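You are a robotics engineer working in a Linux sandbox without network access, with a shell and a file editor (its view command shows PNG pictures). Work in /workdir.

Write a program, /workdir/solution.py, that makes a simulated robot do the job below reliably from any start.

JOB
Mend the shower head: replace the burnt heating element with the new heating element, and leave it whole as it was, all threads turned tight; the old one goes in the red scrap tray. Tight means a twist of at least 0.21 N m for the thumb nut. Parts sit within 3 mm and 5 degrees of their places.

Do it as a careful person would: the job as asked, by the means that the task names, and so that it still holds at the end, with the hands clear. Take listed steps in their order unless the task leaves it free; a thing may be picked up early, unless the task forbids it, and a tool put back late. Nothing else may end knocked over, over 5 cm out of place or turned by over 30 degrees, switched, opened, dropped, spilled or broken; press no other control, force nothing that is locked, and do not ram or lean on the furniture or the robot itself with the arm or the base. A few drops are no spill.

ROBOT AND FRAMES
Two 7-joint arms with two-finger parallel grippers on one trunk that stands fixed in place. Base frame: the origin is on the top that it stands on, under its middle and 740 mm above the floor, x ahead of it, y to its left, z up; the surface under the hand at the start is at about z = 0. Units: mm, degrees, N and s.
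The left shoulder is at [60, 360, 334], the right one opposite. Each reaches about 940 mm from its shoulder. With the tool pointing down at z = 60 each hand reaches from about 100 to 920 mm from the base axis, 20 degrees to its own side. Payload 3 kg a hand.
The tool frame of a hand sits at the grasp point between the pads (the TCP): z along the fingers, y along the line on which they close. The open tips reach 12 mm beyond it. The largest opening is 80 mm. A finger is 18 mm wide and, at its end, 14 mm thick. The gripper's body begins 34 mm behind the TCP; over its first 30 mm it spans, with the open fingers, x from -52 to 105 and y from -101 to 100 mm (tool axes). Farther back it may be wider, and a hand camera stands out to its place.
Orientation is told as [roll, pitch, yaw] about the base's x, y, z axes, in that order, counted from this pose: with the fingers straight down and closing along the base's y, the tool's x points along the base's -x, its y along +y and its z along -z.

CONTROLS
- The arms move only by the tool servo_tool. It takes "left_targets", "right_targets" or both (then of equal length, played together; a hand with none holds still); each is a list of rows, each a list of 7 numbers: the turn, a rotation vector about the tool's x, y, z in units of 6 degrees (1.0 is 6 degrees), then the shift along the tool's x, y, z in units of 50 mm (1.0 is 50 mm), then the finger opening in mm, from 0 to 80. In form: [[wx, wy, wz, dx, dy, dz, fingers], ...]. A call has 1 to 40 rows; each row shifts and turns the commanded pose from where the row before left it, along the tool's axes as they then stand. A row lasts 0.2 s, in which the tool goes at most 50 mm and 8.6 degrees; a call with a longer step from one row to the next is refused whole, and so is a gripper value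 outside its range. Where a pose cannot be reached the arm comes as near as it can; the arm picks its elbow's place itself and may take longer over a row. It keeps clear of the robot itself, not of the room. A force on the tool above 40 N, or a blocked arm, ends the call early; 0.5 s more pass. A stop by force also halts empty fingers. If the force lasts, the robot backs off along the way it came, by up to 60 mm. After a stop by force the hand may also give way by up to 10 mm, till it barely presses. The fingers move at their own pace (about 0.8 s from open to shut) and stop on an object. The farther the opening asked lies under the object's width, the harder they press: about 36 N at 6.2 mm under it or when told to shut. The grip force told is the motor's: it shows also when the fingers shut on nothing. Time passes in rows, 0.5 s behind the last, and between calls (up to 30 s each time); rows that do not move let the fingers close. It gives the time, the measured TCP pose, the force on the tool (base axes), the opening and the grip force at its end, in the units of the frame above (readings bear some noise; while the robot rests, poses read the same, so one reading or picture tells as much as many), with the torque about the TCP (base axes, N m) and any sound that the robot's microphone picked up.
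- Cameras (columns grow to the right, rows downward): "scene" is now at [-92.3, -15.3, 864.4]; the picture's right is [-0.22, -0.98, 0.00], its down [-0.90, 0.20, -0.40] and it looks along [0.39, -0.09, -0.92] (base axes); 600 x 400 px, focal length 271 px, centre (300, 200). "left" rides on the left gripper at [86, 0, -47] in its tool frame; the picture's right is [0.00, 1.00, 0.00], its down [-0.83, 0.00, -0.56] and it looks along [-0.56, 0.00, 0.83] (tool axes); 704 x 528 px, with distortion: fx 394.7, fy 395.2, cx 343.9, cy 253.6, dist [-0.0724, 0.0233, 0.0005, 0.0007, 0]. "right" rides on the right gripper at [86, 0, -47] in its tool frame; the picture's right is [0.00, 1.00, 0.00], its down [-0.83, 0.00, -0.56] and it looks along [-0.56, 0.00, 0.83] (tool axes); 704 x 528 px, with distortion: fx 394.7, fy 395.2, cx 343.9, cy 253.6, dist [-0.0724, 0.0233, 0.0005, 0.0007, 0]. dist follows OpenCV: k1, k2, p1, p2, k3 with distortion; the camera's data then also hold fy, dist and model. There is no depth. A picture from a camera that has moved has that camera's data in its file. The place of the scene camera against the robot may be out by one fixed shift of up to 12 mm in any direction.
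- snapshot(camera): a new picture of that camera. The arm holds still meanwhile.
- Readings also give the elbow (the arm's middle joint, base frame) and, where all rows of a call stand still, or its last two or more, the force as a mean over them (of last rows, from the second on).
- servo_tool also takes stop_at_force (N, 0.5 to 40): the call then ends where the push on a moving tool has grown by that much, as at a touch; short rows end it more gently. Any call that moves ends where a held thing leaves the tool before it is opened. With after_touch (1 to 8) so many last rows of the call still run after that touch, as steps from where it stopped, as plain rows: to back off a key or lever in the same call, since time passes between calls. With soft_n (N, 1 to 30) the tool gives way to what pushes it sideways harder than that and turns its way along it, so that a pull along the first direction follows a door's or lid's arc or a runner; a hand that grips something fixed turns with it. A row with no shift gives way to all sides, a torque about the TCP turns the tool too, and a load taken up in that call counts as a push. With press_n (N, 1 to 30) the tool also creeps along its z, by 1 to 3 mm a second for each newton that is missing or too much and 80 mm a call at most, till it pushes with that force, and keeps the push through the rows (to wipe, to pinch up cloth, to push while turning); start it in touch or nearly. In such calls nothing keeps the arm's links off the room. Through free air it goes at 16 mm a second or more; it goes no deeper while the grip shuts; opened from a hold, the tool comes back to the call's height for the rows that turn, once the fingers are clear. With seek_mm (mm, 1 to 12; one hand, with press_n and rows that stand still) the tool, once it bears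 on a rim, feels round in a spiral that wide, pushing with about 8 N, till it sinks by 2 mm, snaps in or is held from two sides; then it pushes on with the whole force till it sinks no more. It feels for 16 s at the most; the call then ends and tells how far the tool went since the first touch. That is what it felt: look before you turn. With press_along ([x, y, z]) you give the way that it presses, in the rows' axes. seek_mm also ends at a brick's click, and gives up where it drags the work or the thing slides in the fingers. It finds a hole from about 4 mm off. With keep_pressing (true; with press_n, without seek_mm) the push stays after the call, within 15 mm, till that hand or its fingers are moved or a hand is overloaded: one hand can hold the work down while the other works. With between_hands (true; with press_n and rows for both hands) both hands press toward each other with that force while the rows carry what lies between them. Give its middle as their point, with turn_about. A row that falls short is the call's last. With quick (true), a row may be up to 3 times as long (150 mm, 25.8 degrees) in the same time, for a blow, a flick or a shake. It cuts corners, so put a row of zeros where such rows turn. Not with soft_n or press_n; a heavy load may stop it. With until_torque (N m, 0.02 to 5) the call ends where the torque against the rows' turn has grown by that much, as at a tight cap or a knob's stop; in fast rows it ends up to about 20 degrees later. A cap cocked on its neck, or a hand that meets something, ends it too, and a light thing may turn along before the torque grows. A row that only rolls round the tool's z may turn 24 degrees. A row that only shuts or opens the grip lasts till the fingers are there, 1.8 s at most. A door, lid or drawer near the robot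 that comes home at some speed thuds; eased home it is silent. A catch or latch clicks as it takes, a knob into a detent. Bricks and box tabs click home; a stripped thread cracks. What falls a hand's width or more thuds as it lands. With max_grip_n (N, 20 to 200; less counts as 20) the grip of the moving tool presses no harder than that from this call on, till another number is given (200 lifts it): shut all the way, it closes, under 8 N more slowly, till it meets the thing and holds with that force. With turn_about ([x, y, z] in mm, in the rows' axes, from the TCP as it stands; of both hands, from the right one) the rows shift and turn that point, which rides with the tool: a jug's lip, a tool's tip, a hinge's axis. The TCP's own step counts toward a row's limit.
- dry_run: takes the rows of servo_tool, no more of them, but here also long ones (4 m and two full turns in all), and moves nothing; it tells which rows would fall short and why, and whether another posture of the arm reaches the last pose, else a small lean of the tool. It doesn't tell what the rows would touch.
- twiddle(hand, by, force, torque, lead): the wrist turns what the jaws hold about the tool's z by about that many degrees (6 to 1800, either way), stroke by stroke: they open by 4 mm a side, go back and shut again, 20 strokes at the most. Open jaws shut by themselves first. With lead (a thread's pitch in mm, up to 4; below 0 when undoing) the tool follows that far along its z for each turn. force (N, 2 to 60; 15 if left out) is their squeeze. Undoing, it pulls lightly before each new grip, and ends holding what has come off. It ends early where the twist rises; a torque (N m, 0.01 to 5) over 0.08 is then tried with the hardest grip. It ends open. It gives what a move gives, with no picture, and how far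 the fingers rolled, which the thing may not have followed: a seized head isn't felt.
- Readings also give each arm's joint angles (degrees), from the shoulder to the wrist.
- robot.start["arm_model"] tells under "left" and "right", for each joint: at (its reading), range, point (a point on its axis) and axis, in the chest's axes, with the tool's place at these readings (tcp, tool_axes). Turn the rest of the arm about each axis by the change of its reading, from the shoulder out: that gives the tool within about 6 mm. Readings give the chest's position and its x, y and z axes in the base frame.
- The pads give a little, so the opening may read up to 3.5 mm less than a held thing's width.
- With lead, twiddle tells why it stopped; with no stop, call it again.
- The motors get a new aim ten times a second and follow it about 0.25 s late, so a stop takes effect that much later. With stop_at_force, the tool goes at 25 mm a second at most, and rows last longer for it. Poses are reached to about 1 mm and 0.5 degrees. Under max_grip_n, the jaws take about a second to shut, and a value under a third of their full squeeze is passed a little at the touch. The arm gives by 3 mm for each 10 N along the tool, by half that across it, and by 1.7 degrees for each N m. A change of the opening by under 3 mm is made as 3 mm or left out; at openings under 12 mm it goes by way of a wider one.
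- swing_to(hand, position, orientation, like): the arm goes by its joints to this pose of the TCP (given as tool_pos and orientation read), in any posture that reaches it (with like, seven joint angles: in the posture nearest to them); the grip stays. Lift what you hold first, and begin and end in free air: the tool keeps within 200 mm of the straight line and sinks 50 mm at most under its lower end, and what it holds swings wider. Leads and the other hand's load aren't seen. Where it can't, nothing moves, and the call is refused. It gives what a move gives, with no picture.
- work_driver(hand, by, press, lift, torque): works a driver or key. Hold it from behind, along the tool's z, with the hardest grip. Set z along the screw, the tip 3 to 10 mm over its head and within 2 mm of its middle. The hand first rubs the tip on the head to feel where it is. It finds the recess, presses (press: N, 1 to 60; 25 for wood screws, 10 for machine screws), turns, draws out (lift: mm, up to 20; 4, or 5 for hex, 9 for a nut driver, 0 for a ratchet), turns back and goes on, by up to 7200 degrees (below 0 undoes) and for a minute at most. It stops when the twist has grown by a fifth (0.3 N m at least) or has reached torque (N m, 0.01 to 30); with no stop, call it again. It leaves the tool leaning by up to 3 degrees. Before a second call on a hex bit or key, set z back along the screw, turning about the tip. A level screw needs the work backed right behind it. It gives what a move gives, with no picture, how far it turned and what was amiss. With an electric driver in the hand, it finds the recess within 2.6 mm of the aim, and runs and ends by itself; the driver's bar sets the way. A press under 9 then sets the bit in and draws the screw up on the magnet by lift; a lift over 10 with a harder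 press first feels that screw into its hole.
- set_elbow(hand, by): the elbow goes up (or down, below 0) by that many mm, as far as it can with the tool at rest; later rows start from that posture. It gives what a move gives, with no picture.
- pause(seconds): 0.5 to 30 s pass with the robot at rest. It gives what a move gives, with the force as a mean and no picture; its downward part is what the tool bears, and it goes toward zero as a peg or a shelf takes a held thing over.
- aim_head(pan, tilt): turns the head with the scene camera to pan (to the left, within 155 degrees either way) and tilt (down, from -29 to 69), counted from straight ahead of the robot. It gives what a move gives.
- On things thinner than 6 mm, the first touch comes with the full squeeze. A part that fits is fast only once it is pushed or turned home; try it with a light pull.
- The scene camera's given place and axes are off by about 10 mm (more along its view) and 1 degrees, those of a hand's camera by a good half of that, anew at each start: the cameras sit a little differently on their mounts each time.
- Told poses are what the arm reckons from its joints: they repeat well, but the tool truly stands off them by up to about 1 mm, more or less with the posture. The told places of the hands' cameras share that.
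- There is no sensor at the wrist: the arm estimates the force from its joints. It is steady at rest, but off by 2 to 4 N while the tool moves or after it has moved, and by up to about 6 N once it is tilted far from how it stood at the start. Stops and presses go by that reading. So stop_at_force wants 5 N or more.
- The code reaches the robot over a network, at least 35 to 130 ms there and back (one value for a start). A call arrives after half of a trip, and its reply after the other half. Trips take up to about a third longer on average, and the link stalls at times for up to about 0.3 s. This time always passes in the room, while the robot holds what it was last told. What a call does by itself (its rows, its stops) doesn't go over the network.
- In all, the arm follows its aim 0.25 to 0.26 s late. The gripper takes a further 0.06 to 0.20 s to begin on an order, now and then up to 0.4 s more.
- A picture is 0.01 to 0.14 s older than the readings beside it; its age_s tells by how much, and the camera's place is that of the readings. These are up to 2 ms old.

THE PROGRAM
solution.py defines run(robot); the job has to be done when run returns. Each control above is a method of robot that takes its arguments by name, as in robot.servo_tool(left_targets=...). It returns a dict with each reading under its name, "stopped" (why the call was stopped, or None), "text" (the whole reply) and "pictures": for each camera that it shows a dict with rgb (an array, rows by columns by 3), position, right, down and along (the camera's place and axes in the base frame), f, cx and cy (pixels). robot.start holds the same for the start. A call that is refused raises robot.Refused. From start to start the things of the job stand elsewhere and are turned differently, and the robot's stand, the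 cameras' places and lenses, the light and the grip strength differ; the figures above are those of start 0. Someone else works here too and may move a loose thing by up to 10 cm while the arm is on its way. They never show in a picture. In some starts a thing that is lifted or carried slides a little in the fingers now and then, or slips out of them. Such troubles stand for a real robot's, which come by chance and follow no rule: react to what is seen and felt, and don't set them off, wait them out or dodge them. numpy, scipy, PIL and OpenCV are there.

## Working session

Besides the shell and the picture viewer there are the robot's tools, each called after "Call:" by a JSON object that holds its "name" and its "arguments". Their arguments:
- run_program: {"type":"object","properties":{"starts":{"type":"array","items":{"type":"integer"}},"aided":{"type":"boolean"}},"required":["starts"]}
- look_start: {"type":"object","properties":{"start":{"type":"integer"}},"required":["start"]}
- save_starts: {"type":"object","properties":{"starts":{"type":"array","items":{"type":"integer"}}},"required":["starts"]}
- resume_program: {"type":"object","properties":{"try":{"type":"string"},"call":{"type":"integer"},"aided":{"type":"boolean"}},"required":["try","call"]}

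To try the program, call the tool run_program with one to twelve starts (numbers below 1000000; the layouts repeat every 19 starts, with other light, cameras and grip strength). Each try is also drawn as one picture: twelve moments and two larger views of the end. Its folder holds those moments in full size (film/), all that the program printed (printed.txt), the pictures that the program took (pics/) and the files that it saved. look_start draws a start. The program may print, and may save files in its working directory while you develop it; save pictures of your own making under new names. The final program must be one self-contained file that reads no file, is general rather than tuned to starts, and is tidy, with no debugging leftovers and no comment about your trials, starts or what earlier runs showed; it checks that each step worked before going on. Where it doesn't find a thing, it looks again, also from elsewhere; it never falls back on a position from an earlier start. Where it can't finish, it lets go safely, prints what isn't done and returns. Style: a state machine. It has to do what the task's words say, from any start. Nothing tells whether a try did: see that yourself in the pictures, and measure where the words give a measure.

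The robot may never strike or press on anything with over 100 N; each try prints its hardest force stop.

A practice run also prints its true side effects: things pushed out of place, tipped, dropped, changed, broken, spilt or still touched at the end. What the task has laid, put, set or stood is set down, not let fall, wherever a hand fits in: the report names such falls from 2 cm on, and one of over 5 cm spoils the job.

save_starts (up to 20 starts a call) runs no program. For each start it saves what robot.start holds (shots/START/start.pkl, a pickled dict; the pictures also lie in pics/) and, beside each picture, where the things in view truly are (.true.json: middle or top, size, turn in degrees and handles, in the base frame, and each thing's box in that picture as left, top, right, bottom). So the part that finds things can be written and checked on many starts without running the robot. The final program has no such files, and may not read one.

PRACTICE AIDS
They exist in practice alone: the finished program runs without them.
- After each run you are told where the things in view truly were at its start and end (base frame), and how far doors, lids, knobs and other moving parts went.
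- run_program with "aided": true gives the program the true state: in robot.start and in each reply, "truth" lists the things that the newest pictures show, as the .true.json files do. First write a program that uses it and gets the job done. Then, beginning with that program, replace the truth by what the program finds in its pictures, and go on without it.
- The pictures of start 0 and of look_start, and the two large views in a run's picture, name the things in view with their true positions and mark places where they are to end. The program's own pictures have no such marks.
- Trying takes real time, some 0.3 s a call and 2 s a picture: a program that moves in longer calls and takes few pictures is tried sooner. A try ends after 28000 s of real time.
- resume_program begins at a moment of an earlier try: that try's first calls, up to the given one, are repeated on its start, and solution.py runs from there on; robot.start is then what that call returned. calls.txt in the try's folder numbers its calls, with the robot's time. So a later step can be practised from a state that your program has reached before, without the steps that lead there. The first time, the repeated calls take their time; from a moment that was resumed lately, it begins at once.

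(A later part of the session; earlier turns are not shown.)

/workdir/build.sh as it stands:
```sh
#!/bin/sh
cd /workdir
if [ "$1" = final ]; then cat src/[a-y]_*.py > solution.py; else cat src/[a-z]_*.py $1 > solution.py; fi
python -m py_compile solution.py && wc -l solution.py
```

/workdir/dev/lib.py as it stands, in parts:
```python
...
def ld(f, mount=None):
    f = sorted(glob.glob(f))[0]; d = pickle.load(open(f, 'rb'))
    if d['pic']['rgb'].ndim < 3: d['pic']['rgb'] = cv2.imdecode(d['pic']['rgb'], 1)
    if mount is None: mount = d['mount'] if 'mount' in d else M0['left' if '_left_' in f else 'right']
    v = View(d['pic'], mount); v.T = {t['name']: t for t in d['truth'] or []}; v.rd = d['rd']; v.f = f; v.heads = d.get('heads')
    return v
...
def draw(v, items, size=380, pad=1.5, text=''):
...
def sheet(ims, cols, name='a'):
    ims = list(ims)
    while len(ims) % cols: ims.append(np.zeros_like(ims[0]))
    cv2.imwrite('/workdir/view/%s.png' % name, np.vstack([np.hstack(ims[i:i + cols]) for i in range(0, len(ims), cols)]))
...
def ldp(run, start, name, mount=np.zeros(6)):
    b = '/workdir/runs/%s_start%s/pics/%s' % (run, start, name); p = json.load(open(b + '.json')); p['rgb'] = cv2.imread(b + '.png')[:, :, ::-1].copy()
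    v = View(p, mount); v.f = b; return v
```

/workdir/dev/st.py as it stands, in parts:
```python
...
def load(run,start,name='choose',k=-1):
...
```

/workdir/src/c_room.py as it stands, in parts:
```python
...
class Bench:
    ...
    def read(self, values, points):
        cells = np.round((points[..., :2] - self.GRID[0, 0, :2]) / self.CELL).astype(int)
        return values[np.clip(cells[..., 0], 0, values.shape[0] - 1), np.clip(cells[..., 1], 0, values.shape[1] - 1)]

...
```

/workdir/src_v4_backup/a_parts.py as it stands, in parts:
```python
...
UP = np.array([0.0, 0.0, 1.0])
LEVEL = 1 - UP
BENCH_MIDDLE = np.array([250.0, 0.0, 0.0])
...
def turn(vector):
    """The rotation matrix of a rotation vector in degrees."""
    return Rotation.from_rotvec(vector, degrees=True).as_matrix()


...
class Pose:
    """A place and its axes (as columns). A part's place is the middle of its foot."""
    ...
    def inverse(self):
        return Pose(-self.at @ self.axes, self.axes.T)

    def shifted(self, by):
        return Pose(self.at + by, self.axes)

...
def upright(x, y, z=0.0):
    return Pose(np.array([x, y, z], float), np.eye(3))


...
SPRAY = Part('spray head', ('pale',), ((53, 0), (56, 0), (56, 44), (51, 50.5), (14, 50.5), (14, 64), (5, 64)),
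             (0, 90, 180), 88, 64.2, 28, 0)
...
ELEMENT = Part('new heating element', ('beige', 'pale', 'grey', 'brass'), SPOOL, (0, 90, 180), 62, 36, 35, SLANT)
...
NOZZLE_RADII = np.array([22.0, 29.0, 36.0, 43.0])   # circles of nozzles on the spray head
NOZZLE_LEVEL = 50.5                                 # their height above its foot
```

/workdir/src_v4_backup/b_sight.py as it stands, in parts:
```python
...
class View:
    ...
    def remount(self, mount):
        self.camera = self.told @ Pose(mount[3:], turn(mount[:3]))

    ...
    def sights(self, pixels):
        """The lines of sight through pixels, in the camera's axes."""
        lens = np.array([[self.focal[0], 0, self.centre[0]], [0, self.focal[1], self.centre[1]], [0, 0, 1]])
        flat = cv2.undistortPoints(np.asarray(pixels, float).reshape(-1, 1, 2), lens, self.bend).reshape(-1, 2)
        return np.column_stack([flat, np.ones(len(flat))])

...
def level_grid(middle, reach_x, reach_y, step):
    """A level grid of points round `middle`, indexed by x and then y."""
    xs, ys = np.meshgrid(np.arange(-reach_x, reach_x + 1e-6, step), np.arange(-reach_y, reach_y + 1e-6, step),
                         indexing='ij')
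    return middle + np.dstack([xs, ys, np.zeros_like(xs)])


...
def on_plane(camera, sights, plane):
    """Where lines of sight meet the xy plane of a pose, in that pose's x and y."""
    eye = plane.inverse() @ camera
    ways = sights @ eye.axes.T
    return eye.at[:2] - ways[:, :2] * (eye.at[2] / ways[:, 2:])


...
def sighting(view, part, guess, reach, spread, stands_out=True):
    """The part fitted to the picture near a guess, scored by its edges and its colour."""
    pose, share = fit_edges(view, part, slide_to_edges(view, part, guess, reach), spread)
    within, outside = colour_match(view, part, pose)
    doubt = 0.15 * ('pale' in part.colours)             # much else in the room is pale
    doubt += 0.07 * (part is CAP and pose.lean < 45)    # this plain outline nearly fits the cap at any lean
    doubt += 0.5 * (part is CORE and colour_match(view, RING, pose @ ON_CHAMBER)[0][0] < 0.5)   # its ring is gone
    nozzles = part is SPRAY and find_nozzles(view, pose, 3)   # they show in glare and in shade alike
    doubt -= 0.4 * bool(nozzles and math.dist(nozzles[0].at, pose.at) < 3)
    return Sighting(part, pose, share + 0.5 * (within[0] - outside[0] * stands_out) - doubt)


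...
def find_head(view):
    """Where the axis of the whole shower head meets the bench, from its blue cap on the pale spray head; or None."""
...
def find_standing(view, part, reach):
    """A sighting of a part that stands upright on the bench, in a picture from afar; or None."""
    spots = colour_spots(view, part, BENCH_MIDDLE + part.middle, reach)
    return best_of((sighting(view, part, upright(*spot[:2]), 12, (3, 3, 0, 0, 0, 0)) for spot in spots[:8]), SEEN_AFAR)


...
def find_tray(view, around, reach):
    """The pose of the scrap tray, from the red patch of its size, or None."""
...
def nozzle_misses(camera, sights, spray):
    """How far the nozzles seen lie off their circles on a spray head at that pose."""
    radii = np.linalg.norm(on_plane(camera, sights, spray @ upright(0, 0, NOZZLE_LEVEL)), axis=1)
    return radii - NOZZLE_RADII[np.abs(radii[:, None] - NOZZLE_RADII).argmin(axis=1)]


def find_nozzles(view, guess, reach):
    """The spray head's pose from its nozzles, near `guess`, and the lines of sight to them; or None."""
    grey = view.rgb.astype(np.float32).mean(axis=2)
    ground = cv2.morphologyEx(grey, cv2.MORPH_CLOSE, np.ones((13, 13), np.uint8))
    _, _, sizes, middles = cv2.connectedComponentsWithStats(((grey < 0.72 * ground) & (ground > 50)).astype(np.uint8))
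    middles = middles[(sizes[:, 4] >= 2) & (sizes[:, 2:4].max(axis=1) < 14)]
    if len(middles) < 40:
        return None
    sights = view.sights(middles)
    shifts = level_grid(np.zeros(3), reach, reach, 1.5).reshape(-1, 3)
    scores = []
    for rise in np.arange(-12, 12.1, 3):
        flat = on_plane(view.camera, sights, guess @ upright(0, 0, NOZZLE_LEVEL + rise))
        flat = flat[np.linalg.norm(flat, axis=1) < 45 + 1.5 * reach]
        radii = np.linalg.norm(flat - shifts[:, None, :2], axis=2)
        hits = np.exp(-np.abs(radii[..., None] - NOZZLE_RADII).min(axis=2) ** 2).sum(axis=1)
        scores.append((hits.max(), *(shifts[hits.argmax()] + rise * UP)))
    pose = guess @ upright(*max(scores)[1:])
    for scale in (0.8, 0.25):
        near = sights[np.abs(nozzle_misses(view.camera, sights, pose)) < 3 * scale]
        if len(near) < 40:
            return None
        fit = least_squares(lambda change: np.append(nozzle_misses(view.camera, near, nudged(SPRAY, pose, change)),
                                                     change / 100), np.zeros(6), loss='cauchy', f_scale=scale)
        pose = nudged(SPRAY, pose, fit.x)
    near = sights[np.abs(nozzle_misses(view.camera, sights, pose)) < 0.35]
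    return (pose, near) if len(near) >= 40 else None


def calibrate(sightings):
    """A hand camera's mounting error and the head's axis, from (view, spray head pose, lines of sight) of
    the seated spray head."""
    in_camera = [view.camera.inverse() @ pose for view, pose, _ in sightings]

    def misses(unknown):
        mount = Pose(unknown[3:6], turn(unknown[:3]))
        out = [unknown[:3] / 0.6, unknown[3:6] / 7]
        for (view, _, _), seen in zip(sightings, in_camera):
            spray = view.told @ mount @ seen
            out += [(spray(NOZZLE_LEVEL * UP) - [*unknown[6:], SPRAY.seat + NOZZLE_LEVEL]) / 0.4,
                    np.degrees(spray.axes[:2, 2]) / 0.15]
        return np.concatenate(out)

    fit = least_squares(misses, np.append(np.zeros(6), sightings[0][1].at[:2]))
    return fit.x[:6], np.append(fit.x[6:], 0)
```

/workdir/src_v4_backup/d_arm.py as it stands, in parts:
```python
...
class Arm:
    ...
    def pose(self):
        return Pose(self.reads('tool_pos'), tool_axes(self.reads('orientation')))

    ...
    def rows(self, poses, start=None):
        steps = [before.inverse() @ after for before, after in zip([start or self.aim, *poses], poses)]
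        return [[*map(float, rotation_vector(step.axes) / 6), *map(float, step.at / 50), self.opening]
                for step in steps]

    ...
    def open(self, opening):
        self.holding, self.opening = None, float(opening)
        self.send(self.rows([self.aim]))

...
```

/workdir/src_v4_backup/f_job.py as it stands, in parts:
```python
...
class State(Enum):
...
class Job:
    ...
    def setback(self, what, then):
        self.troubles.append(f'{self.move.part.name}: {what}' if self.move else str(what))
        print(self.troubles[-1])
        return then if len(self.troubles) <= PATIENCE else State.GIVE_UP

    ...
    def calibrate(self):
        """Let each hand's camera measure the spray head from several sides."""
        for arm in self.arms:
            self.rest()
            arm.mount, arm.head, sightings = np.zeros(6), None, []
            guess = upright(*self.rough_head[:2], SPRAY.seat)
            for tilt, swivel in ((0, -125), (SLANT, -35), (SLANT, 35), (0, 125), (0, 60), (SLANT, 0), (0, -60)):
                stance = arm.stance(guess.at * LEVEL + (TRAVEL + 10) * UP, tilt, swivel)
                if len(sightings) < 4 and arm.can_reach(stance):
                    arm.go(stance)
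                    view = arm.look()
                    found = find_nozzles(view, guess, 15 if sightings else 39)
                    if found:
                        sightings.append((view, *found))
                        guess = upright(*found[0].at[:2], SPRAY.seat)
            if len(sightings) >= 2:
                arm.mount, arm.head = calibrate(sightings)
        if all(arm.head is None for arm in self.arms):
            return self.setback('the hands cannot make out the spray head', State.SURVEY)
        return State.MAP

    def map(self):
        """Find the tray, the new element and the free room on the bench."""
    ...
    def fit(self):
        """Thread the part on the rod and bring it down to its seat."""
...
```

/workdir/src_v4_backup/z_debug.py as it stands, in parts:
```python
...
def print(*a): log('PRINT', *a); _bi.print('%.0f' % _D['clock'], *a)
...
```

```bash
cd /workdir; python - <<'E'
p='src/b_sight.py'; s=open(p).read()
old=s[s.index("    shifts = level_grid(np.zeros(3), reach, reach, 1.5).reshape(-1, 3)\n    scores = []"):s.index("    pose = guess @ upright(*max(scores)[1:])")]
new='''    span = np.arange(-46, 47)
    pattern = np.exp(-np.abs(np.hypot(span[:, None], span)[..., None] - NOZZLE_RADII).min(axis=2) ** 2)
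    scores = []
    for rise in np.arange(-12 - reach // 2, 13 + reach // 2, 2):
        flat = on_plane(view.camera, sights, guess @ upright(0, 0, NOZZLE_LEVEL + rise))
        counts, _, _ = np.histogram2d(*flat.T, np.arange(span[0] - reach, span[-1] + reach + 2) - 0.5)
        hits = cv2.matchTemplate(np.float32(counts), np.float32(pattern), cv2.TM_CCORR)
        scores.append((hits.max(), *np.subtract(np.unravel_index(hits.argmax(), hits.shape), reach), rise))
'''
open(p,'w').write(s.replace(old,new))
E
cat > dev/t16.py <<'E'
exec(open('/workdir/dev/st.py').read())
from multiprocessing import Pool
cv2.setNumThreads(1)
def cal_pics(d):
    names=sorted((os.path.basename(f)[:-4] for f in glob.glob(d+'/pics/*.png')),key=lambda n:int(n.split('_')[0]))
    sc=[i for i,n in enumerate(names) if 'scene' in n]
    return names[sc[1]],names[sc[1]+1:sc[2]]
def one(d):
    run,start=os.path.basename(d).split('_start'); scene,names=cal_pics(d)
    rough=find_head(ldp(run,start,scene)); out=[]
    for n in names:
        v=ldp(run,start,n); t=time.time(); f=find_nozzles(v,upright(*rough[:2],SPRAY.seat),60)
        out.append((run,start,n,rough,f,time.time()-t))
    return out
D=[d for r in ('079','083','086','087','091','094','095') for d in sorted(glob.glob('/workdir/runs/%s_start*'%r))]
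if __name__=='__main__':
    with Pool(8) as p: R=p.map(one,D)
    pickle.dump(R,open('/tmp/cal.pk','wb'))
    A=[x for r in R for x in r]; print(len(R),len(A),'none',[x[:3] for x in A if not x[4]],'time',np.mean([x[5] for x in A]))
    A=[x for x in A if x[4]]
    print('n',np.percentile([len(x[4][1]) for x in A],[0,1,5,50]),'lean',np.percentile([x[4][0].lean for x in A],[50,95,99,100]))
    print('off',np.abs([x[4][0].at-x[3]-[0,0,88] for x in A]).max(0))
    print([(x[1],x[2],len(x[4][1]),round(x[4][0].lean,1)) for x in A if len(x[4][1])<75 or x[4][0].lean>2])
E
nproc; time OMP_NUM_THREADS=1 OPENBLAS_NUM_THREADS=1 python dev/t16.py
```

```text
2
75 614 none [] time 0.17376991436613498
n [ 52.  70.  77. 114.] lean [0.43 0.92 1.1  1.3 ]
off [44.88 59.67 22.49]
[('119', '041_right', 70, 0.5), ('123', '041_right', 74, 0.3), ('124', '041_right', 74, 0.9), ('126', '013_left', 70, 0.2), ('130', '041_right', 72, 0.3), ('137', '013_left', 70, 0.3), ('140', '041_right', 74, 0.9), ('141', '013_left', 74, 0.6), ('142', '038_right', 52, 0.2), ('142', '041_right', 72, 0.4), ('142', '048_right', 67, 0.2), ('144', '013_left', 67, 0.5), ('145', '042_right', 74, 0.9), ('150', '041_right', 74, 0.6), ('150', '041_right', 74, 0.5), ('156', '041_right', 74, 0.6), ('158', '013_left', 74, 0.1), ('169', '041_right', 69, 0.5), ('172', '013_left', 71, 0.3), ('183', '013_left', 67, 1.0)]
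real	0m26.249s
user	0m47.980s
sys	0m1.721s
```

```bash
cd /workdir; cat > dev/t17.py <<'E'
exec(open('/workdir/dev/st.py').read())
R=pickle.load(open('/tmp/cal.pk','rb')); rows=[]
for r in R:
    H=[]
    for side in ('left','right'):
        S=[(ldp(*x[:3]),*x[4]) for x in r if side in x[2] and x[4]][:4]
        m,h=calibrate(S); H.append(h); pos=[];ang=[]
        for v,p,_ in S:
            sp=v.told@Pose(m[3:],turn(m[:3]))@(v.camera.inverse()@p)
            pos.append(np.linalg.norm(sp(NOZZLE_LEVEL*UP)-h-138.5*UP)); ang.append(sp.lean)
        rows.append((int(r[0][1]),len(S),max(pos),max(ang),np.abs(r[0][3]-h).max(),m[5]))
        if r[0][1]=='180': print(side,m,h)
    rows[-1]+=(math.dist(*H),); rows[-2]+=(math.dist(*H),)
X=np.array(rows)
for k,n in ((1,'count'),(2,'pos'),(3,'ang'),(4,'rough'),(5,'along'),(6,'l-r')): print(n,np.percentile(X[:,k],[0,50,95,100]),X[np.argsort(-np.abs(X[:,k]))[:6],0])
E
python dev/t17.py
```

```text
left [-0.42 -0.16 -0.3  -0.8   5.93 22.  ] [219.87  38.92   0.  ]
right [-0.96  0.19  0.53 -0.67 -3.05  6.56] [220.12  39.08   0.  ]
count [4. 4. 4. 4.] [117. 117. 118. 118. 119. 119.]
pos [0.12 0.32 0.54 0.68] [ 16. 120. 167. 178. 127. 148.]
ang [0.06 0.17 0.32 0.44] [178. 145. 182. 104. 158. 120.]
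rough [ 0.95 14.13 32.5  48.35] [142. 142. 153. 131. 153. 131.]
along [-15.19   0.2   14.48  22.  ] [180. 142. 160. 148. 163. 155.]
l-r [0.04 0.6  1.16 1.6 ] [132. 132. 148. 148. 170. 170.]
```

```bash
cd /workdir; python - <<'E'
p='src/b_sight.py'; s=open(p).read()
def rep(a,b):
    global s
    assert s.count(a)==1,a
    s=s.replace(a,b)
rep('''    """The spray head's pose from its nozzles, near `guess`, and the lines of sight to them; or None."""''',
    '''    """The spray head's pose from its nozzles, within `reach` of `guess` and leaning as it does; or None."""''')
rep('''    near = sights[np.abs(nozzle_misses(view.camera, sights, pose)) < 0.35]
    return (pose, near) if len(near) >= 40 else None
''','''    count = np.sum(np.abs(nozzle_misses(view.camera, sights, pose)) < 0.35)
    return pose if count >= 40 and (guess.inverse() @ pose).lean < 5 else None
''')
rep("math.dist(nozzles[0].at, pose.at) < 3","math.dist(nozzles.at, pose.at) < 3")
rep('''    """A hand camera's mounting error and the head's axis, from (view, spray head pose, lines of sight) of
    the seated spray head."""
    in_camera = [view.camera.inverse() @ pose for view, pose, _ in sightings]
''','''    """A hand camera's mounting error and the head's axis, from (view, pose) of the seated spray head; or None
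    unless there are enough of these and they agree."""
    if len(sightings) < 3:
        return None
    in_camera = [view.camera.inverse() @ pose for view, pose in sightings]
''')
rep("for (view, _, _), seen in zip(sightings, in_camera):","for (view, _), seen in zip(sightings, in_camera):")
rep("    return fit.x[:6], np.append(fit.x[6:], 0)\n","    return (fit.x[:6], np.append(fit.x[6:], 0)) if np.abs(fit.fun).max() < 6 else None\n")
open(p,'w').write(s)
p='src/f_job.py'; s=open(p).read()
rep('''                    found = find_nozzles(view, guess, 15 if sightings else 39)
                    if found:
                        sightings.append((view, *found))
                        guess = upright(*found[0].at[:2], SPRAY.seat)
            if len(sightings) >= 2:
                arm.mount, arm.head = calibrate(sightings)
        if all(arm.head is None for arm in self.arms):
            return self.setback('the hands cannot make out the spray head', State.SURVEY)
        return State.MAP
''','''                    spray = find_nozzles(view, guess, 80)
                    if spray:
                        sightings.append((view, spray))
                        guess = upright(*spray.at[:2], SPRAY.seat)
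            arm.mount, arm.head = calibrate(sightings) or (arm.mount, None)
        ready = sum(arm.head is not None for arm in self.arms)
        if ready < (2 if len(self.troubles) < 2 else 1):   # in the end one hand has to do
            return self.setback('a hand cannot make out the spray head', State.SURVEY)
        return State.MAP
''')
open(p,'w').write(s)
E
cat > dev/t16.py <<'E'
exec(open('/workdir/dev/st.py').read())
from multiprocessing import Pool
cv2.setNumThreads(1)
def cal_pics(d):
    names=sorted((os.path.basename(f)[:-4] for f in glob.glob(d+'/pics/*.png')),key=lambda n:int(n.split('_')[0]))
    sc=[i for i,n in enumerate(names) if 'scene' in n]
    return names[sc[1]],names[sc[1]+1:sc[2]]
def one(d):
    run,start=os.path.basename(d).split('_start'); scene,names=cal_pics(d); rng=np.random.default_rng(int(start))
    rough=find_head(ldp(run,start,scene)); out=[]
    for side in ('left','right'):
        res=[]
        for extra in (np.zeros(6),rng.normal(size=6)*[.5,.5,.5,5,5,10]):
            S=[]; guess=upright(*rough[:2],SPRAY.seat); N=[n for n in names if side in n][:4]
            for n in N:
                v=ldp(run,start,n,extra); v.told=v.camera; f=find_nozzles(v,guess,80)
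                if f: S.append((v,f)); guess=upright(*f.at[:2],SPRAY.seat)
            res.append((len(S),calibrate(S)))
        # one spoilt sighting must be refused
        bad=calibrate([(S[0][0],S[0][1].shifted([7,0,0])),*S[1:]])
        out.append((start,side,res,bad))
    return out
D=[d for r in ('079','083','086','087','091','094','095') for d in sorted(glob.glob('/workdir/runs/%s_start*'%r))]
if __name__=='__main__':
    with Pool(2) as p: A=sum(p.map(one,D),[])
    print(len(A),'counts',Counter(a[2][0][0] for a in A),Counter(a[2][1][0] for a in A))
    print('refused',[(a[:2],k) for a in A for k in (0,1) if a[2][k][1] is None])
    G=[a for a in A if a[2][0][1] and a[2][1][1]]
    print('axis change',np.percentile([math.dist(a[2][0][1][1],a[2][1][1][1]) for a in G],[50,95,100]),'largest along',max(abs(a[2][1][1][0][5]) for a in G))
    print('spoilt accepted',sum(a[3] is not None for a in A))
E
time OMP_NUM_THREADS=1 OPENBLAS_NUM_THREADS=1 python dev/t16.py
```

```text
150 counts Counter({4: 150}) Counter({4: 150})
refused []
axis change [0.01 0.03 0.05] largest along 39.53931644239622
spoilt accepted 0
real	0m48.515s
user	1m27.570s
sys	0m2.236s
```

```bash
cd /workdir; cat > dev/t18.py <<'E'
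exec(open('/workdir/dev/st.py').read())
from multiprocessing import Pool
cv2.setNumThreads(1)
def one(d):
    start=int(d.split('start')[1]); rng=np.random.default_rng(start); out=[]
    for k in (0,1.5,1.5):
        extra=k*rng.normal(size=6)*[.6,.6,.6,6,6,14]
        v=ld(sorted(glob.glob(d+'/my*scene_survey*'))[-1],extra); v.told=v.camera
        H=np.array(v.T['spray head']['centre'])*LEVEL
        rough=find_head(v)
        if rough is None: out.append((start,k,extra,'nohead')); continue
        m=ld(d+'/my*scene_map*',extra); m.told=m.camera; m.remount(np.r_[0,0,0,(H-rough)@m.told.axes])
        tray=find_tray(m,BENCH_MIDDLE,600); el=find_standing(m,ELEMENT,600)
        T=H+[50,-300,0]; E=m.T.get('heating element')
        out.append((start,k,extra,np.abs(rough-H).max(),tray and math.dist(tray.at,T),el and E and math.dist(el.pose.at[:2],E['centre'][:2])))
    sp=[]
    for f in glob.glob(d+'/my*_approach_spray*')+glob.glob(d+'/my*_let_go_spray*'):
        v=ld(f); t=v.T.get('spray head')
        if t and t['tilt']<5: sp.append(sighting(v,SPRAY,upright(t['centre'][0],t['centre'][1],t['centre'][2]-32),9,(3,3,0,0,0,10)).score)
    return out,sp
D=[d for r in ('079','086','087','091') for d in sorted(glob.glob('/workdir/runs/%s_start*'%r))]
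if __name__=='__main__':
    with Pool(2) as p: R=p.map(one,D)
    A=sum((r[0] for r in R),[]); print('spray scores',np.percentile(sum((r[1] for r in R),[]),[0,2,10,50]))
    for k in (0,1.5):
        B=[a for a in A if a[1]==k]; print(k,len(B),'nohead',[(a[0],a[2]) for a in B if a[3]=='nohead'])
        B=[a for a in B if a[3]!='nohead']
        print('  rough',np.percentile([a[3] for a in B],[50,90,100]),'no tray',[(a[0],a[2]) for a in B if a[4] is None],'tray err',np.percentile([a[4] for a in B if a[4] is not None],[50,90,100]))
        print('  no element',sum(a[5] is None for a in B),'err',np.percentile([a[5] for a in B if a[5] is not None],[50,90,100]))
E
time OMP_NUM_THREADS=1 OPENBLAS_NUM_THREADS=1 python dev/t18.py
```

```text
spray scores [0.13 0.7  1.14 1.19]
0 44 nohead []
  rough [14.17 30.36 46.99] no tray [] tray err [ 8.06 14.87 15.81]
  no element 2 err [ 3.89  7.6  11.41]
1.5 88 nohead []
  rough [24.13 43.25 71.5 ] no tray [] tray err [12.21 22.12 42.08]
  no element 5 err [ 7.89 18.95 30.03]
real	0m39.230s
user	1m9.142s
sys	0m2.431s
```

```bash
cd /workdir; cat > dev/t19.py <<'E'
exec(open('/workdir/dev/st.py').read())
import importlib.util
sp=importlib.util.spec_from_file_location('old','/workdir/dev/final_v3.py'); old=importlib.util.module_from_spec(sp); sys.modules['old']=old; sp.loader.exec_module(old)
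D=[d for r in ('079','086','087','091') for d in sorted(glob.glob('/workdir/runs/%s_start*'%r))]; n=0
for d in D:
    for f in glob.glob(d+'/my*_approach_spray*')+glob.glob(d+'/my*_let_go_spray*')+glob.glob(d+'/my*t_search*'):
        v=ld(f); t=v.T.get('spray head')
        if t and t['tilt']<5:
            g=upright(t['centre'][0],t['centre'][1],t['centre'][2]-32); n+=1
            a=sighting(v,SPRAY,g,9,(3,3,0,0,0,10)).score; b=old.sighting(v,old.SPRAY,g,9,(3,3,0,0,0,10)).score
            if abs(a-b)>0.05 or (a<0.8 and 'search' not in f): print(f[14:60],t['centre'],'new %.2f old %.2f'%(a,b))
print(n)
E
python dev/t19.py
```

```text
086_start142/my045_left_approach_spray-head.pk [409.0, 481.0, 32.0] new 0.71 old 0.71
086_start142/my018_left_let_go_spray-head.pkl [409.0, 481.0, 32.0] new 0.69 old 0.69
086_start142/my046_left_let_go_spray-head.pkl [221.0, 40.0, 120.0] new 0.64 old 0.64
087_start125/my036_right_approach_spray-head.p [425.0, -404.0, 32.0] new 0.13 old 0.13
325
```

```bash
cd /workdir; grep -h "  cal " runs/086_start142/log.txt | cut -c1-250; grep -h " best " runs/086_start142/log.txt | sed -e 's/  */ /g' | cut -c1-130 | head -24; cat > dev/t20.py <<'E'
exec(open('/workdir/dev/st.py').read())
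ims=[]
for f in ('086_start142/my045*','086_start142/my046*','087_start125/my036*'):
    v=ld('/workdir/runs/'+f); t=v.T['spray head']; g=upright(t['centre'][0],t['centre'][1],t['centre'][2]-32)
    s=sighting(v,SPRAY,g,9,(3,3,0,0,0,10)); n=find_nozzles(v,g,30); print(s.pose.at,s.score,n and n.at)
    ims.append(draw(v,[(SPRAY,s.pose)],380,1.5,f))
sheet(ims,3)
E
python dev/t20.py
```

```text
  53.4 #44   cal [232.9  -7.    0. ] [([0.24, -0.78, -2.61, -1.23, 4.66, 8.04], array([221. ,  40.8,   0. ])), ([0.0, 0.0, 0.0, 0.0, 0.0, 0.0], None)]
 58.0 #48 best ting element [318.9 295.5 21. ] lean 0 1.07 | [ 524.1 -525.5 21. ] lean 0 0.57 TRUE [319.0, 299.0, 21.0] foot 0.0 t
 91.5 #62 best end cap [389.3 -61.1 8.9] lean 0 1.01 | [385.8 -60.2 10. ] lean 90 0.87 TRUE [390.0, -60.0, 9.0] foot 0.0 tilt 0
 226.2 #134 best thumb nut [391. 120. 5.9] lean 0 0.92 | [382.8 115.1 15.6] lean 90 0.64 TRUE [391.0, 120.0, 6.0] foot 0.0 tilt 0
 267.7 #154 best spray head [408.2 479.7 32. ] lean 0 0.67 | [409.6 478.5 32. ] lean 180 0.45 TRUE [409.0, 481.0, 32.0] foot 0.0 t
 306.1 #174 best ilter screen [ 147.2 -138.4 8. ] lean 0 0.95 | [ 147.7 -138.9 8. ] lean 180 0.77 TRUE [149.0, -140.0, 8.0] foot 0
 349.6 #194 best ts seal ring [312.7 -97.8 28. ] lean 0 1.04 | [314.7 -96.7 28. ] lean 180 0.58 TRUE [311.0, -100.0, 24.0] foot 0.
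 391.9 #214 best ting element [ 265.5 -268.1 25. ] lean 0 1.07 | [ 324.1 -293.8 17.5] lean 90 0.52 TRUE [267.0, -268.0, 25.0] foot
 405.0 #223 best ting element [316.8 298.3 21. ] lean 0 0.96 | [316.3 296. 17.5] lean 90 0.39 TRUE [319.0, 299.0, 21.0] foot 0.0 t
 445.1 #237 best ting element [220.4 41.7 82.8] lean 0 0.80 | [151.2 -12.6 17.5] lean 90 0.39 TRUE [220.0, 39.0, 83.0] foot 62.0 t
 457.0 #246 best ts seal ring [312.7 -98. 28. ] lean 0 1.02 | [312.1 -95.9 28. ] lean 180 0.62 TRUE [311.0, -100.0, 24.0] foot 0.0
 474.5 #253 best seal ring [222.9 40.8 238.5] lean 0 0.95 | [222.9 40.8 231.4] lean 0 0.80 TRUE [222.0, 39.0, 241.0] foot 237.0 ti
 496.4 #263 best ts seal ring [ 311.5 -100.6 28. ] lean 0 1.01 | [310.5 -97.3 28. ] lean 180 0.54 TRUE [309.0, -102.0, 24.0] foot 
 514.6 #272 best seal ring [ 311.1 -100.2 51.5] lean 0 1.22 | [312.2 -98.7 66. ] lean 90 0.71 TRUE [310.0, -102.0, 52.0] foot 47.0
 543.0 #283 best seal ring [271.5 280.6 4.5] lean 0 1.26 | [271.6 280.1 19. ] lean 90 0.66 TRUE [272.0, 278.0, 5.0] foot 0.0 tilt 
 554.5 #292 best ting chamber [ 311.8 -100.6 23.5] lean 0 0.87 | [ 312.5 -100.5 23.5] lean 180 0.66 TRUE [310.0, -103.0, 24.0] foo
 598.2 #309 best ting chamber [220.7 42.5 85.3] lean 0 0.67 | [215.6 -13.4 23.5] lean 90 0.45 TRUE [220.0, 40.0, 86.0] foot 62.0 t
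 609.4 #318 best seal ring [271.6 280.3 4.5] lean 0 1.26 | [271.6 279.7 19. ] lean 90 0.66 TRUE [272.0, 278.0, 5.0] foot 0.0 tilt 
 647.0 #332 best seal ring [221. 42.4 113.1] lean 0 0.93 | [220.4 42.1 119.2] lean 0 0.84 TRUE [221.0, 40.0, 114.0] foot 109.0 til
 659.4 #341 best ilter screen [ 148.1 -138.5 8. ] lean 0 0.93 | [ 148.1 -138.5 8. ] lean 180 0.71 TRUE [149.0, -140.0, 8.0] foot 0
 697.3 #358 best ilter screen [220.6 42. 125.6] lean 0 1.06 | [220.7 42.5 128.9] lean 1 0.91 TRUE [221.0, 40.0, 126.0] foot 118.0 
 706.9 #367 best spray head [406.9 479.5 32. ] lean 0 0.70 | [385.4 463.7 56. ] lean 90 0.44 TRUE [409.0, 481.0, 32.0] foot 0.0 ti
 742.8 #381 best spray head [218.8 41.5 120.9] lean 0 0.64 | [218.1 43.5 125.4] lean 1 0.61 TRUE [221.0, 40.0, 120.0] foot 88.0 ti
 753.1 #388 best thumb nut [391.2 119.9 5.9] lean 0 0.89 | [381.8 118.3 15.6] lean 90 0.64 TRUE [391.0, 120.0, 6.0] foot 0.0 tilt 
 894.5 #481 best thumb nut [219.8 40.4 157.9] lean 0 0.93 | [218.7 41.4 161.1] lean 0 0.74 TRUE [220.0, 40.0, 158.0] foot 152.0 ti
[406.95 479.56   0.  ] 0.7059630233266575 [409.84 477.62  -2.73]
[218.52  41.11  88.  ] 0.6445174862016068 [217.62  38.53  85.39]
[ 432.8 -407.3   -0. ] 0.13181839478015903 None
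```

View /workdir/view/a.png

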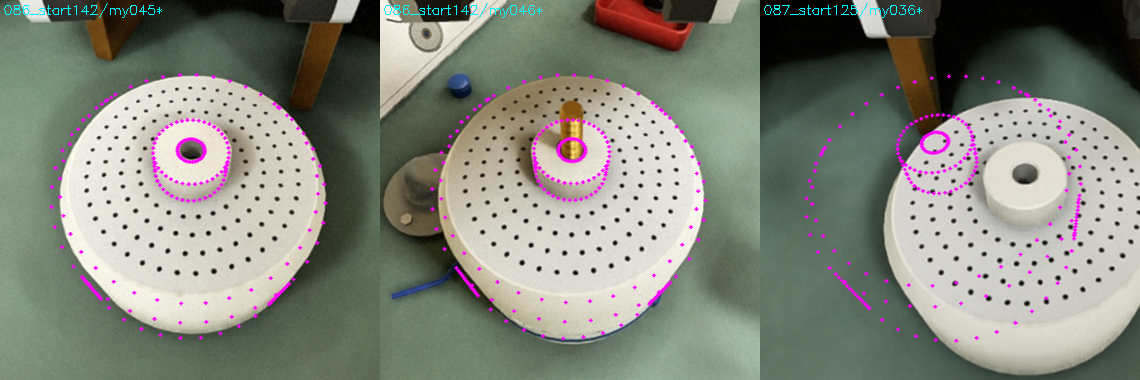

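```bash
cd /workdir; grep -n -A8 "snap my036" runs/087_start125/log.txt | sed -e 's/  */ /g' | cut -c1-190; grep -h "  cal " runs/0[6-9]*/log.txt | grep -c None; python - <<'E'
import re,glob
for d in sorted(glob.glob('/workdir/runs/0[5-9]*_start*/log.txt')):
    for l in open(d):
        if '  cal ' in l and 'None' in l: print(d[14:26],l[:170])
E
```

```text
374: 607.9 #313 snap my036_right_approach_spray-head
375- 607.9 #313 best spray head [ 411.8 -437.5 32. ] lean 0 1.23 | [ 391.1 -421.4 56. ] lean 90 0.52 TRUE [425.0, -404.0, 32.0] foot 0.0 tilt 0
376- 607.9 #313 GRASP spray head
377- 612.3 #314 r 17 {'stop_at_force': 10} p [412.4, -436.2, 73.9] o [0.3, -0.1, -12.7] F [-0.5, 1.2, 2.1] Tz 0.33 gap 45.1 
378- 614.1 #315 r 6 {'stop_at_force': 10} p [412.2, -436.5, 64.5] o [0.3, -0.2, -12.7] F [-0.3, 0.3, 2.6] Tz 0.21 gap 45.1 
379- 615.4 #316 r 1 {'max_grip_n': 200} p [412.3, -436.1, 64.2] o [0.2, -0.2, -12.7] F [0.2, -0.8, 2.4] Tz 0.3 gap 0.0 
380- 615.4 #316 PRINT spray head: the fingers shut to 0 mm
381- 615.4 #316 BACK_OFF spray head
382- 616.6 #317 r 1 p [412.3, -436.1, 64.2] o [0.2, -0.1, -12.7] F [0.2, -0.8, 2.5] Tz 0.3 gap 44.8 
1
086_start142   53.4 #44   cal [232.9  -7.    0. ] [([0.24, -0.78, -2.61, -1.23, 4.66, 8.04], array([221. ,  40.8,   0. ])), ([0.0, 0.0, 0.0, 0.0, 0.0, 0.0], None)]
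```

```bash
cd /workdir; ./build.sh
```

```text
1810 solution.py
```

Call:
{"name": "run_program", "arguments": {"starts": [180,142,184,185,186,187,188,189,190,191,192,193], "aided": true}}

```text
start 180: the program ran to its end; ended at 813 s after 411 calls; force stops 1, the hardest at 40 N; side effects: none; picture: runs/096_start180/film.png
truly, at the start (base frame, mm): heating element middle [319.0, 299.0, 21.0], turned 25.0 degrees; spray head middle [220.0, 40.0, 120.0], turned -90.0 degrees; thumb nut middle [220.0, 40.0, 158.0], turned -90.0 degrees; end cap middle [220.0, 40.0, 175.0], turned -90.0 degrees; scrap top [270.0, -260.0, 4.0], turned -90.0 degrees; washer tin middle [590.0, 500.0, 159.0], turned -90.0 degrees; shower leaflet middle [529.0, 11.0, 133.0], turned -92.0 degrees; putty tin middle [590.0, -480.0, 146.0], turned -90.0 degrees
truly, at the end (base frame, mm): spray head middle [220.0, 40.0, 120.0], turned -86.0 degrees; thumb nut middle [220.0, 40.0, 158.0], turned -65.0 degrees; end cap middle [220.0, 40.0, 175.0], turned -89.0 degrees; burnt heating element middle [254.0, -261.0, 25.0], turned -14.0 degrees; scrap top [270.0, -260.0, 4.0], turned -90.0 degrees
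813 The shower head is mended, and the burnt element lies in the scrap tray.

start 142: the program ran to its end; ended at 774 s after 406 calls; force stops 0; side effects: none; picture: runs/096_start142/film.png
truly, at the start (base frame, mm): heating element middle [319.0, 299.0, 21.0], turned 25.0 degrees; spray head middle [220.0, 40.0, 120.0], turned -90.0 degrees; thumb nut middle [220.0, 40.0, 158.0], turned -90.0 degrees; end cap middle [220.0, 40.0, 175.0], turned -90.0 degrees; scrap top [270.0, -260.0, 4.0], turned -90.0 degrees; shower leaflet middle [529.0, 11.0, 133.0], turned -92.0 degrees; washer tin middle [590.0, 500.0, 159.0], turned -90.0 degrees; putty tin middle [590.0, -480.0, 146.0], turned -90.0 degrees
truly, at the end (base frame, mm): spray head middle [221.0, 40.0, 120.0], turned -86.0 degrees; thumb nut middle [220.0, 40.0, 158.0], turned -11.0 degrees; end cap middle [220.0, 40.0, 175.0], turned -141.0 degrees; burnt heating element middle [268.0, -268.0, 25.0], turned -133.0 degrees; scrap top [270.0, -260.0, 4.0], turned -90.0 degrees
774 The shower head is mended, and the burnt element lies in the scrap tray.

start 184: the program ran to its end; ended at 778 s after 404 calls; force stops 0; side effects: none; picture: runs/096_start184/film.png
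truly, at the start (base frame, mm): heating element middle [384.0, 290.0, 21.0], turned -13.0 degrees; spray head middle [270.0, -10.0, 120.0], turned -90.0 degrees; thumb nut middle [270.0, -10.0, 158.0], turned -90.0 degrees; end cap middle [270.0, -10.0, 175.0], turned -90.0 degrees; scrap top [320.0, -310.0, 4.0], turned -90.0 degrees; washer tin middle [640.0, 450.0, 159.0], turned -90.0 degrees; putty tin middle [640.0, -530.0, 146.0], turned -90.0 degrees; shower leaflet middle [560.0, -9.0, 133.0], turned -92.0 degrees; grease tin middle [640.0, 580.0, 139.0], turned -90.0 degrees; red scrap tray middle [320.0, -310.0, 14.0], turned -90.0 degrees
truly, at the end (base frame, mm): spray head middle [270.0, -10.0, 120.0], turned -75.0 degrees; thumb nut middle [270.0, -10.0, 158.0], turned -23.0 degrees; end cap middle [270.0, -10.0, 175.0], turned -99.0 degrees; burnt heating element middle [311.0, -299.0, 25.0], turned -136.0 degrees; scrap top [320.0, -310.0, 4.0], turned -90.0 degrees
778 The shower head is mended, and the burnt element lies in the scrap tray.

start 185: the program ran to its end; ended at 1248 s after 676 calls; force stops 0; side effects: none; picture: runs/096_start185/film.png
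truly, at the start (base frame, mm): heating element middle [144.0, -50.0, 21.0], turned 17.0 degrees; spray head middle [270.0, -10.0, 120.0], turned -90.0 degrees; thumb nut middle [270.0, -10.0, 158.0], turned -90.0 degrees; end cap middle [270.0, -10.0, 175.0], turned -90.0 degrees; scrap top [320.0, -310.0, 4.0], turned -90.0 degrees; putty tin middle [640.0, -530.0, 146.0], turned -90.0 degrees; shower leaflet middle [598.0, -4.0, 133.0], turned -93.0 degrees; red scrap tray middle [320.0, -310.0, 14.0], turned -90.0 degrees
truly, at the end (base frame, mm): spray head middle [270.0, -10.0, 120.0], turned -89.0 degrees; thumb nut middle [270.0, -10.0, 158.0], turned 101.0 degrees; end cap middle [270.0, -10.0, 175.0], turned -86.0 degrees; burnt heating element middle [318.0, -319.0, 25.0], turned -141.0 degrees; scrap top [320.0, -310.0, 4.0], turned -90.0 degrees
548 heating chamber with its seal ring: it is not where it was put
798 The seal ring has been moved.
1248 The shower head is mended, and the burnt element lies in the scrap tray.

start 186: the program ran to its end; ended at 803 s after 417 calls; force stops 0; side effects: none; picture: runs/096_start186/film.png
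truly, at the start (base frame, mm): heating element middle [137.0, 157.0, 21.0], turned -158.0 degrees; spray head middle [270.0, -110.0, 120.0], turned -90.0 degrees; thumb nut middle [270.0, -110.0, 158.0], turned -90.0 degrees; end cap middle [270.0, -110.0, 175.0], turned -90.0 degrees; scrap top [320.0, -410.0, 4.0], turned -90.0 degrees; shower leaflet middle [549.0, -91.0, 133.0], turned -93.0 degrees
truly, at the end (base frame, mm): spray head middle [270.0, -110.0, 120.0], turned -87.0 degrees; thumb nut middle [270.0, -110.0, 158.0], turned 16.0 degrees; end cap middle [270.0, -110.0, 175.0], turned -89.0 degrees; burnt heating element middle [313.0, -390.0, 25.0], turned -148.0 degrees; scrap top [320.0, -408.0, 4.0], turned -90.0 degrees
803 The shower head is mended, and the burnt element lies in the scrap tray.

start 187: the program ran to its end; ended at 763 s after 401 calls; force stops 1, the hardest at 40 N; side effects: none; picture: runs/096_start187/film.png
truly, at the start (base frame, mm): heating element middle [296.0, 148.0, 21.0], turned 115.0 degrees; spray head middle [220.0, -10.0, 120.0], turned -90.0 degrees; thumb nut middle [220.0, -10.0, 158.0], turned -90.0 degrees; end cap middle [220.0, -10.0, 175.0], turned -90.0 degrees; scrap top [270.0, -310.0, 4.0], turned -90.0 degrees; putty tin middle [590.0, -530.0, 146.0], turned -90.0 degrees; washer tin middle [590.0, 450.0, 159.0], turned -90.0 degrees; shower leaflet middle [575.0, -4.0, 133.0], turned -86.0 degrees
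truly, at the end (base frame, mm): spray head middle [219.0, -10.0, 120.0], turned -89.0 degrees; thumb nut middle [220.0, -10.0, 158.0], turned -3.0 degrees; end cap middle [220.0, -10.0, 175.0], turned -87.0 degrees; burnt heating element middle [266.0, -308.0, 25.0], turned 4.0 degrees; scrap top [270.0, -310.0, 4.0], turned -90.0 degrees; washer tin middle [590.0, 450.0, 159.0], turned -90.0 degrees
763 The shower head is mended, and the burnt element lies in the scrap tray.

start 188: the program ran to its end; ended at 724 s after 385 calls; force stops 0; side effects: none; picture: runs/096_start188/film.png
truly, at the start (base frame, mm): heating element middle [190.0, 199.0, 21.0], turned 161.0 degrees; spray head middle [270.0, 40.0, 120.0], turned -90.0 degrees; thumb nut middle [270.0, 40.0, 158.0], turned -90.0 degrees; end cap middle [270.0, 40.0, 175.0], turned -90.0 degrees; scrap top [320.0, -260.0, 4.0], turned -90.0 degrees; washer tin middle [640.0, 500.0, 159.0], turned -90.0 degrees; shower leaflet middle [563.0, 42.0, 133.0], turned -92.0 degrees; putty tin middle [640.0, -480.0, 146.0], turned -90.0 degrees; grease tin middle [640.0, 630.0, 139.0], turned -90.0 degrees
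truly, at the end (base frame, mm): spray head middle [269.0, 40.0, 120.0], turned -90.0 degrees; thumb nut middle [270.0, 40.0, 158.0], turned 101.0 degrees; end cap middle [270.0, 40.0, 175.0], turned -65.0 degrees; burnt heating element middle [309.0, -259.0, 25.0], turned -131.0 degrees; scrap top [320.0, -260.0, 4.0], turned -90.0 degrees
724 The shower head is mended, and the burnt element lies in the scrap tray.

start 189: the program ran to its end; ended at 783 s after 434 calls; force stops 0; side effects: none; picture: runs/096_start189/film.png
truly, at the start (base frame, mm): heating element middle [205.0, 195.0, 21.0], turned -19.0 degrees; spray head middle [270.0, -10.0, 120.0], turned -90.0 degrees; thumb nut middle [270.0, -10.0, 158.0], turned -90.0 degrees; end cap middle [270.0, -10.0, 175.0], turned -90.0 degrees; scrap top [320.0, -310.0, 4.0], turned -90.0 degrees; washer tin middle [640.0, 450.0, 159.0], turned -90.0 degrees; putty tin middle [640.0, -530.0, 146.0], turned -90.0 degrees; shower leaflet middle [556.0, 8.0, 133.0], turned -85.0 degrees; grease tin middle [640.0, 580.0, 139.0], turned -90.0 degrees
truly, at the end (base frame, mm): spray head middle [270.0, -11.0, 120.0], turned -100.0 degrees; thumb nut middle [270.0, -10.0, 158.0], turned 4.0 degrees; end cap middle [270.0, -10.0, 175.0], turned -88.0 degrees; burnt heating element middle [312.0, -309.0, 25.0], turned -144.0 degrees; scrap top [320.0, -310.0, 4.0], turned -90.0 degrees
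783 The shower head is mended, and the burnt element lies in the scrap tray.

start 190: the program ran to its end; ended at 734 s after 392 calls; force stops 0; side effects: none; picture: runs/096_start190/film.png
truly, at the start (base frame, mm): heating element middle [227.0, 206.0, 21.0], turned -1.0 degrees; spray head middle [270.0, 40.0, 120.0], turned -90.0 degrees; thumb nut middle [270.0, 40.0, 158.0], turned -90.0 degrees; end cap middle [270.0, 40.0, 175.0], turned -90.0 degrees; scrap top [320.0, -260.0, 4.0], turned -90.0 degrees; shower leaflet middle [619.0, 53.0, 133.0], turned -91.0 degrees; washer tin middle [640.0, 500.0, 159.0], turned -90.0 degrees
truly, at the end (base frame, mm): spray head middle [270.0, 40.0, 120.0], turned -90.0 degrees; thumb nut middle [270.0, 40.0, 158.0], turned 92.0 degrees; end cap middle [270.0, 40.0, 175.0], turned -84.0 degrees; burnt heating element middle [315.0, -261.0, 25.0], turned -134.0 degrees; scrap top [320.0, -260.0, 4.0], turned -90.0 degrees
734 The shower head is mended, and the burnt element lies in the scrap tray.

start 191: the program ran to its end; ended at 835 s after 483 calls; force stops 0; side effects: none; picture: runs/096_start191/film.png
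truly, at the start (base frame, mm): heating element middle [209.0, 197.0, 21.0], turned 29.0 degrees; spray head middle [270.0, 90.0, 120.0], turned -90.0 degrees; thumb nut middle [270.0, 90.0, 158.0], turned -90.0 degrees; end cap middle [270.0, 90.0, 175.0], turned -90.0 degrees; scrap top [320.0, -210.0, 4.0], turned -90.0 degrees; putty tin middle [640.0, -430.0, 146.0], turned -90.0 degrees; washer tin middle [640.0, 550.0, 159.0], turned -90.0 degrees; shower leaflet middle [610.0, 81.0, 133.0], turned -100.0 degrees
truly, at the end (base frame, mm): spray head middle [271.0, 90.0, 120.0], turned -91.0 degrees; thumb nut middle [270.0, 90.0, 158.0], turned 6.0 degrees; end cap middle [270.0, 90.0, 175.0], turned -48.0 degrees; burnt heating element middle [316.0, -206.0, 25.0], turned -126.0 degrees; scrap top [320.0, -210.0, 4.0], turned -90.0 degrees
220 thumb nut: it slipped out of the fingers
775 end cap: the fingers shut to 0 mm
835 The shower head is mended, and the burnt element lies in the scrap tray.

start 192: the program ran to its end; ended at 773 s after 427 calls; force stops 0; side effects: none; picture: runs/096_start192/film.png
truly, at the start (base frame, mm): heating element middle [328.0, 359.0, 21.0], turned -144.0 degrees; spray head middle [220.0, 40.0, 120.0], turned -90.0 degrees; thumb nut middle [220.0, 40.0, 158.0], turned -90.0 degrees; end cap middle [220.0, 40.0, 175.0], turned -90.0 degrees; scrap top [270.0, -260.0, 4.0], turned -90.0 degrees; washer tin middle [590.0, 500.0, 159.0], turned -90.0 degrees; putty tin middle [590.0, -480.0, 146.0], turned -90.0 degrees; shower leaflet middle [501.0, 31.0, 133.0], turned -88.0 degrees; grease tin middle [590.0, 630.0, 139.0], turned -90.0 degrees
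truly, at the end (base frame, mm): spray head middle [220.0, 41.0, 120.0], turned -96.0 degrees; thumb nut middle [220.0, 40.0, 158.0], turned -3.0 degrees; end cap middle [220.0, 40.0, 175.0], turned -90.0 degrees; burnt heating element middle [261.0, -249.0, 25.0], turned -129.0 degrees; scrap top [270.0, -260.0, 4.0], turned -90.0 degrees
773 The shower head is mended, and the burnt element lies in the scrap tray.

start 193: the program ran to its end; ended at 763 s after 399 calls; force stops 1, the hardest at 40 N; side effects: none; picture: runs/096_start193/film.png
truly, at the start (base frame, mm): heating element middle [384.0, 307.0, 21.0], turned 61.0 degrees; spray head middle [220.0, 40.0, 120.0], turned -90.0 degrees; thumb nut middle [220.0, 40.0, 158.0], turned -90.0 degrees; end cap middle [220.0, 40.0, 175.0], turned -90.0 degrees; scrap top [270.0, -260.0, 4.0], turned -90.0 degrees; putty tin middle [590.0, -480.0, 146.0], turned -90.0 degrees; washer tin middle [590.0, 500.0, 159.0], turned -90.0 degrees; shower leaflet middle [517.0, 11.0, 133.0], turned -84.0 degrees
truly, at the end (base frame, mm): filter screen middle [220.0, 40.0, 126.0], turned -87.0 degrees; spray head middle [220.0, 41.0, 120.0], turned -96.0 degrees; thumb nut middle [220.0, 40.0, 158.0], turned 2.0 degrees; end cap middle [220.0, 40.0, 175.0], turned -90.0 degrees; burnt heating element middle [266.0, -258.0, 25.0], turned -131.0 degrees; scrap top [270.0, -260.0, 4.0], turned -90.0 degrees
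763 The shower head is mended, and the burnt element lies in the scrap tray.
```

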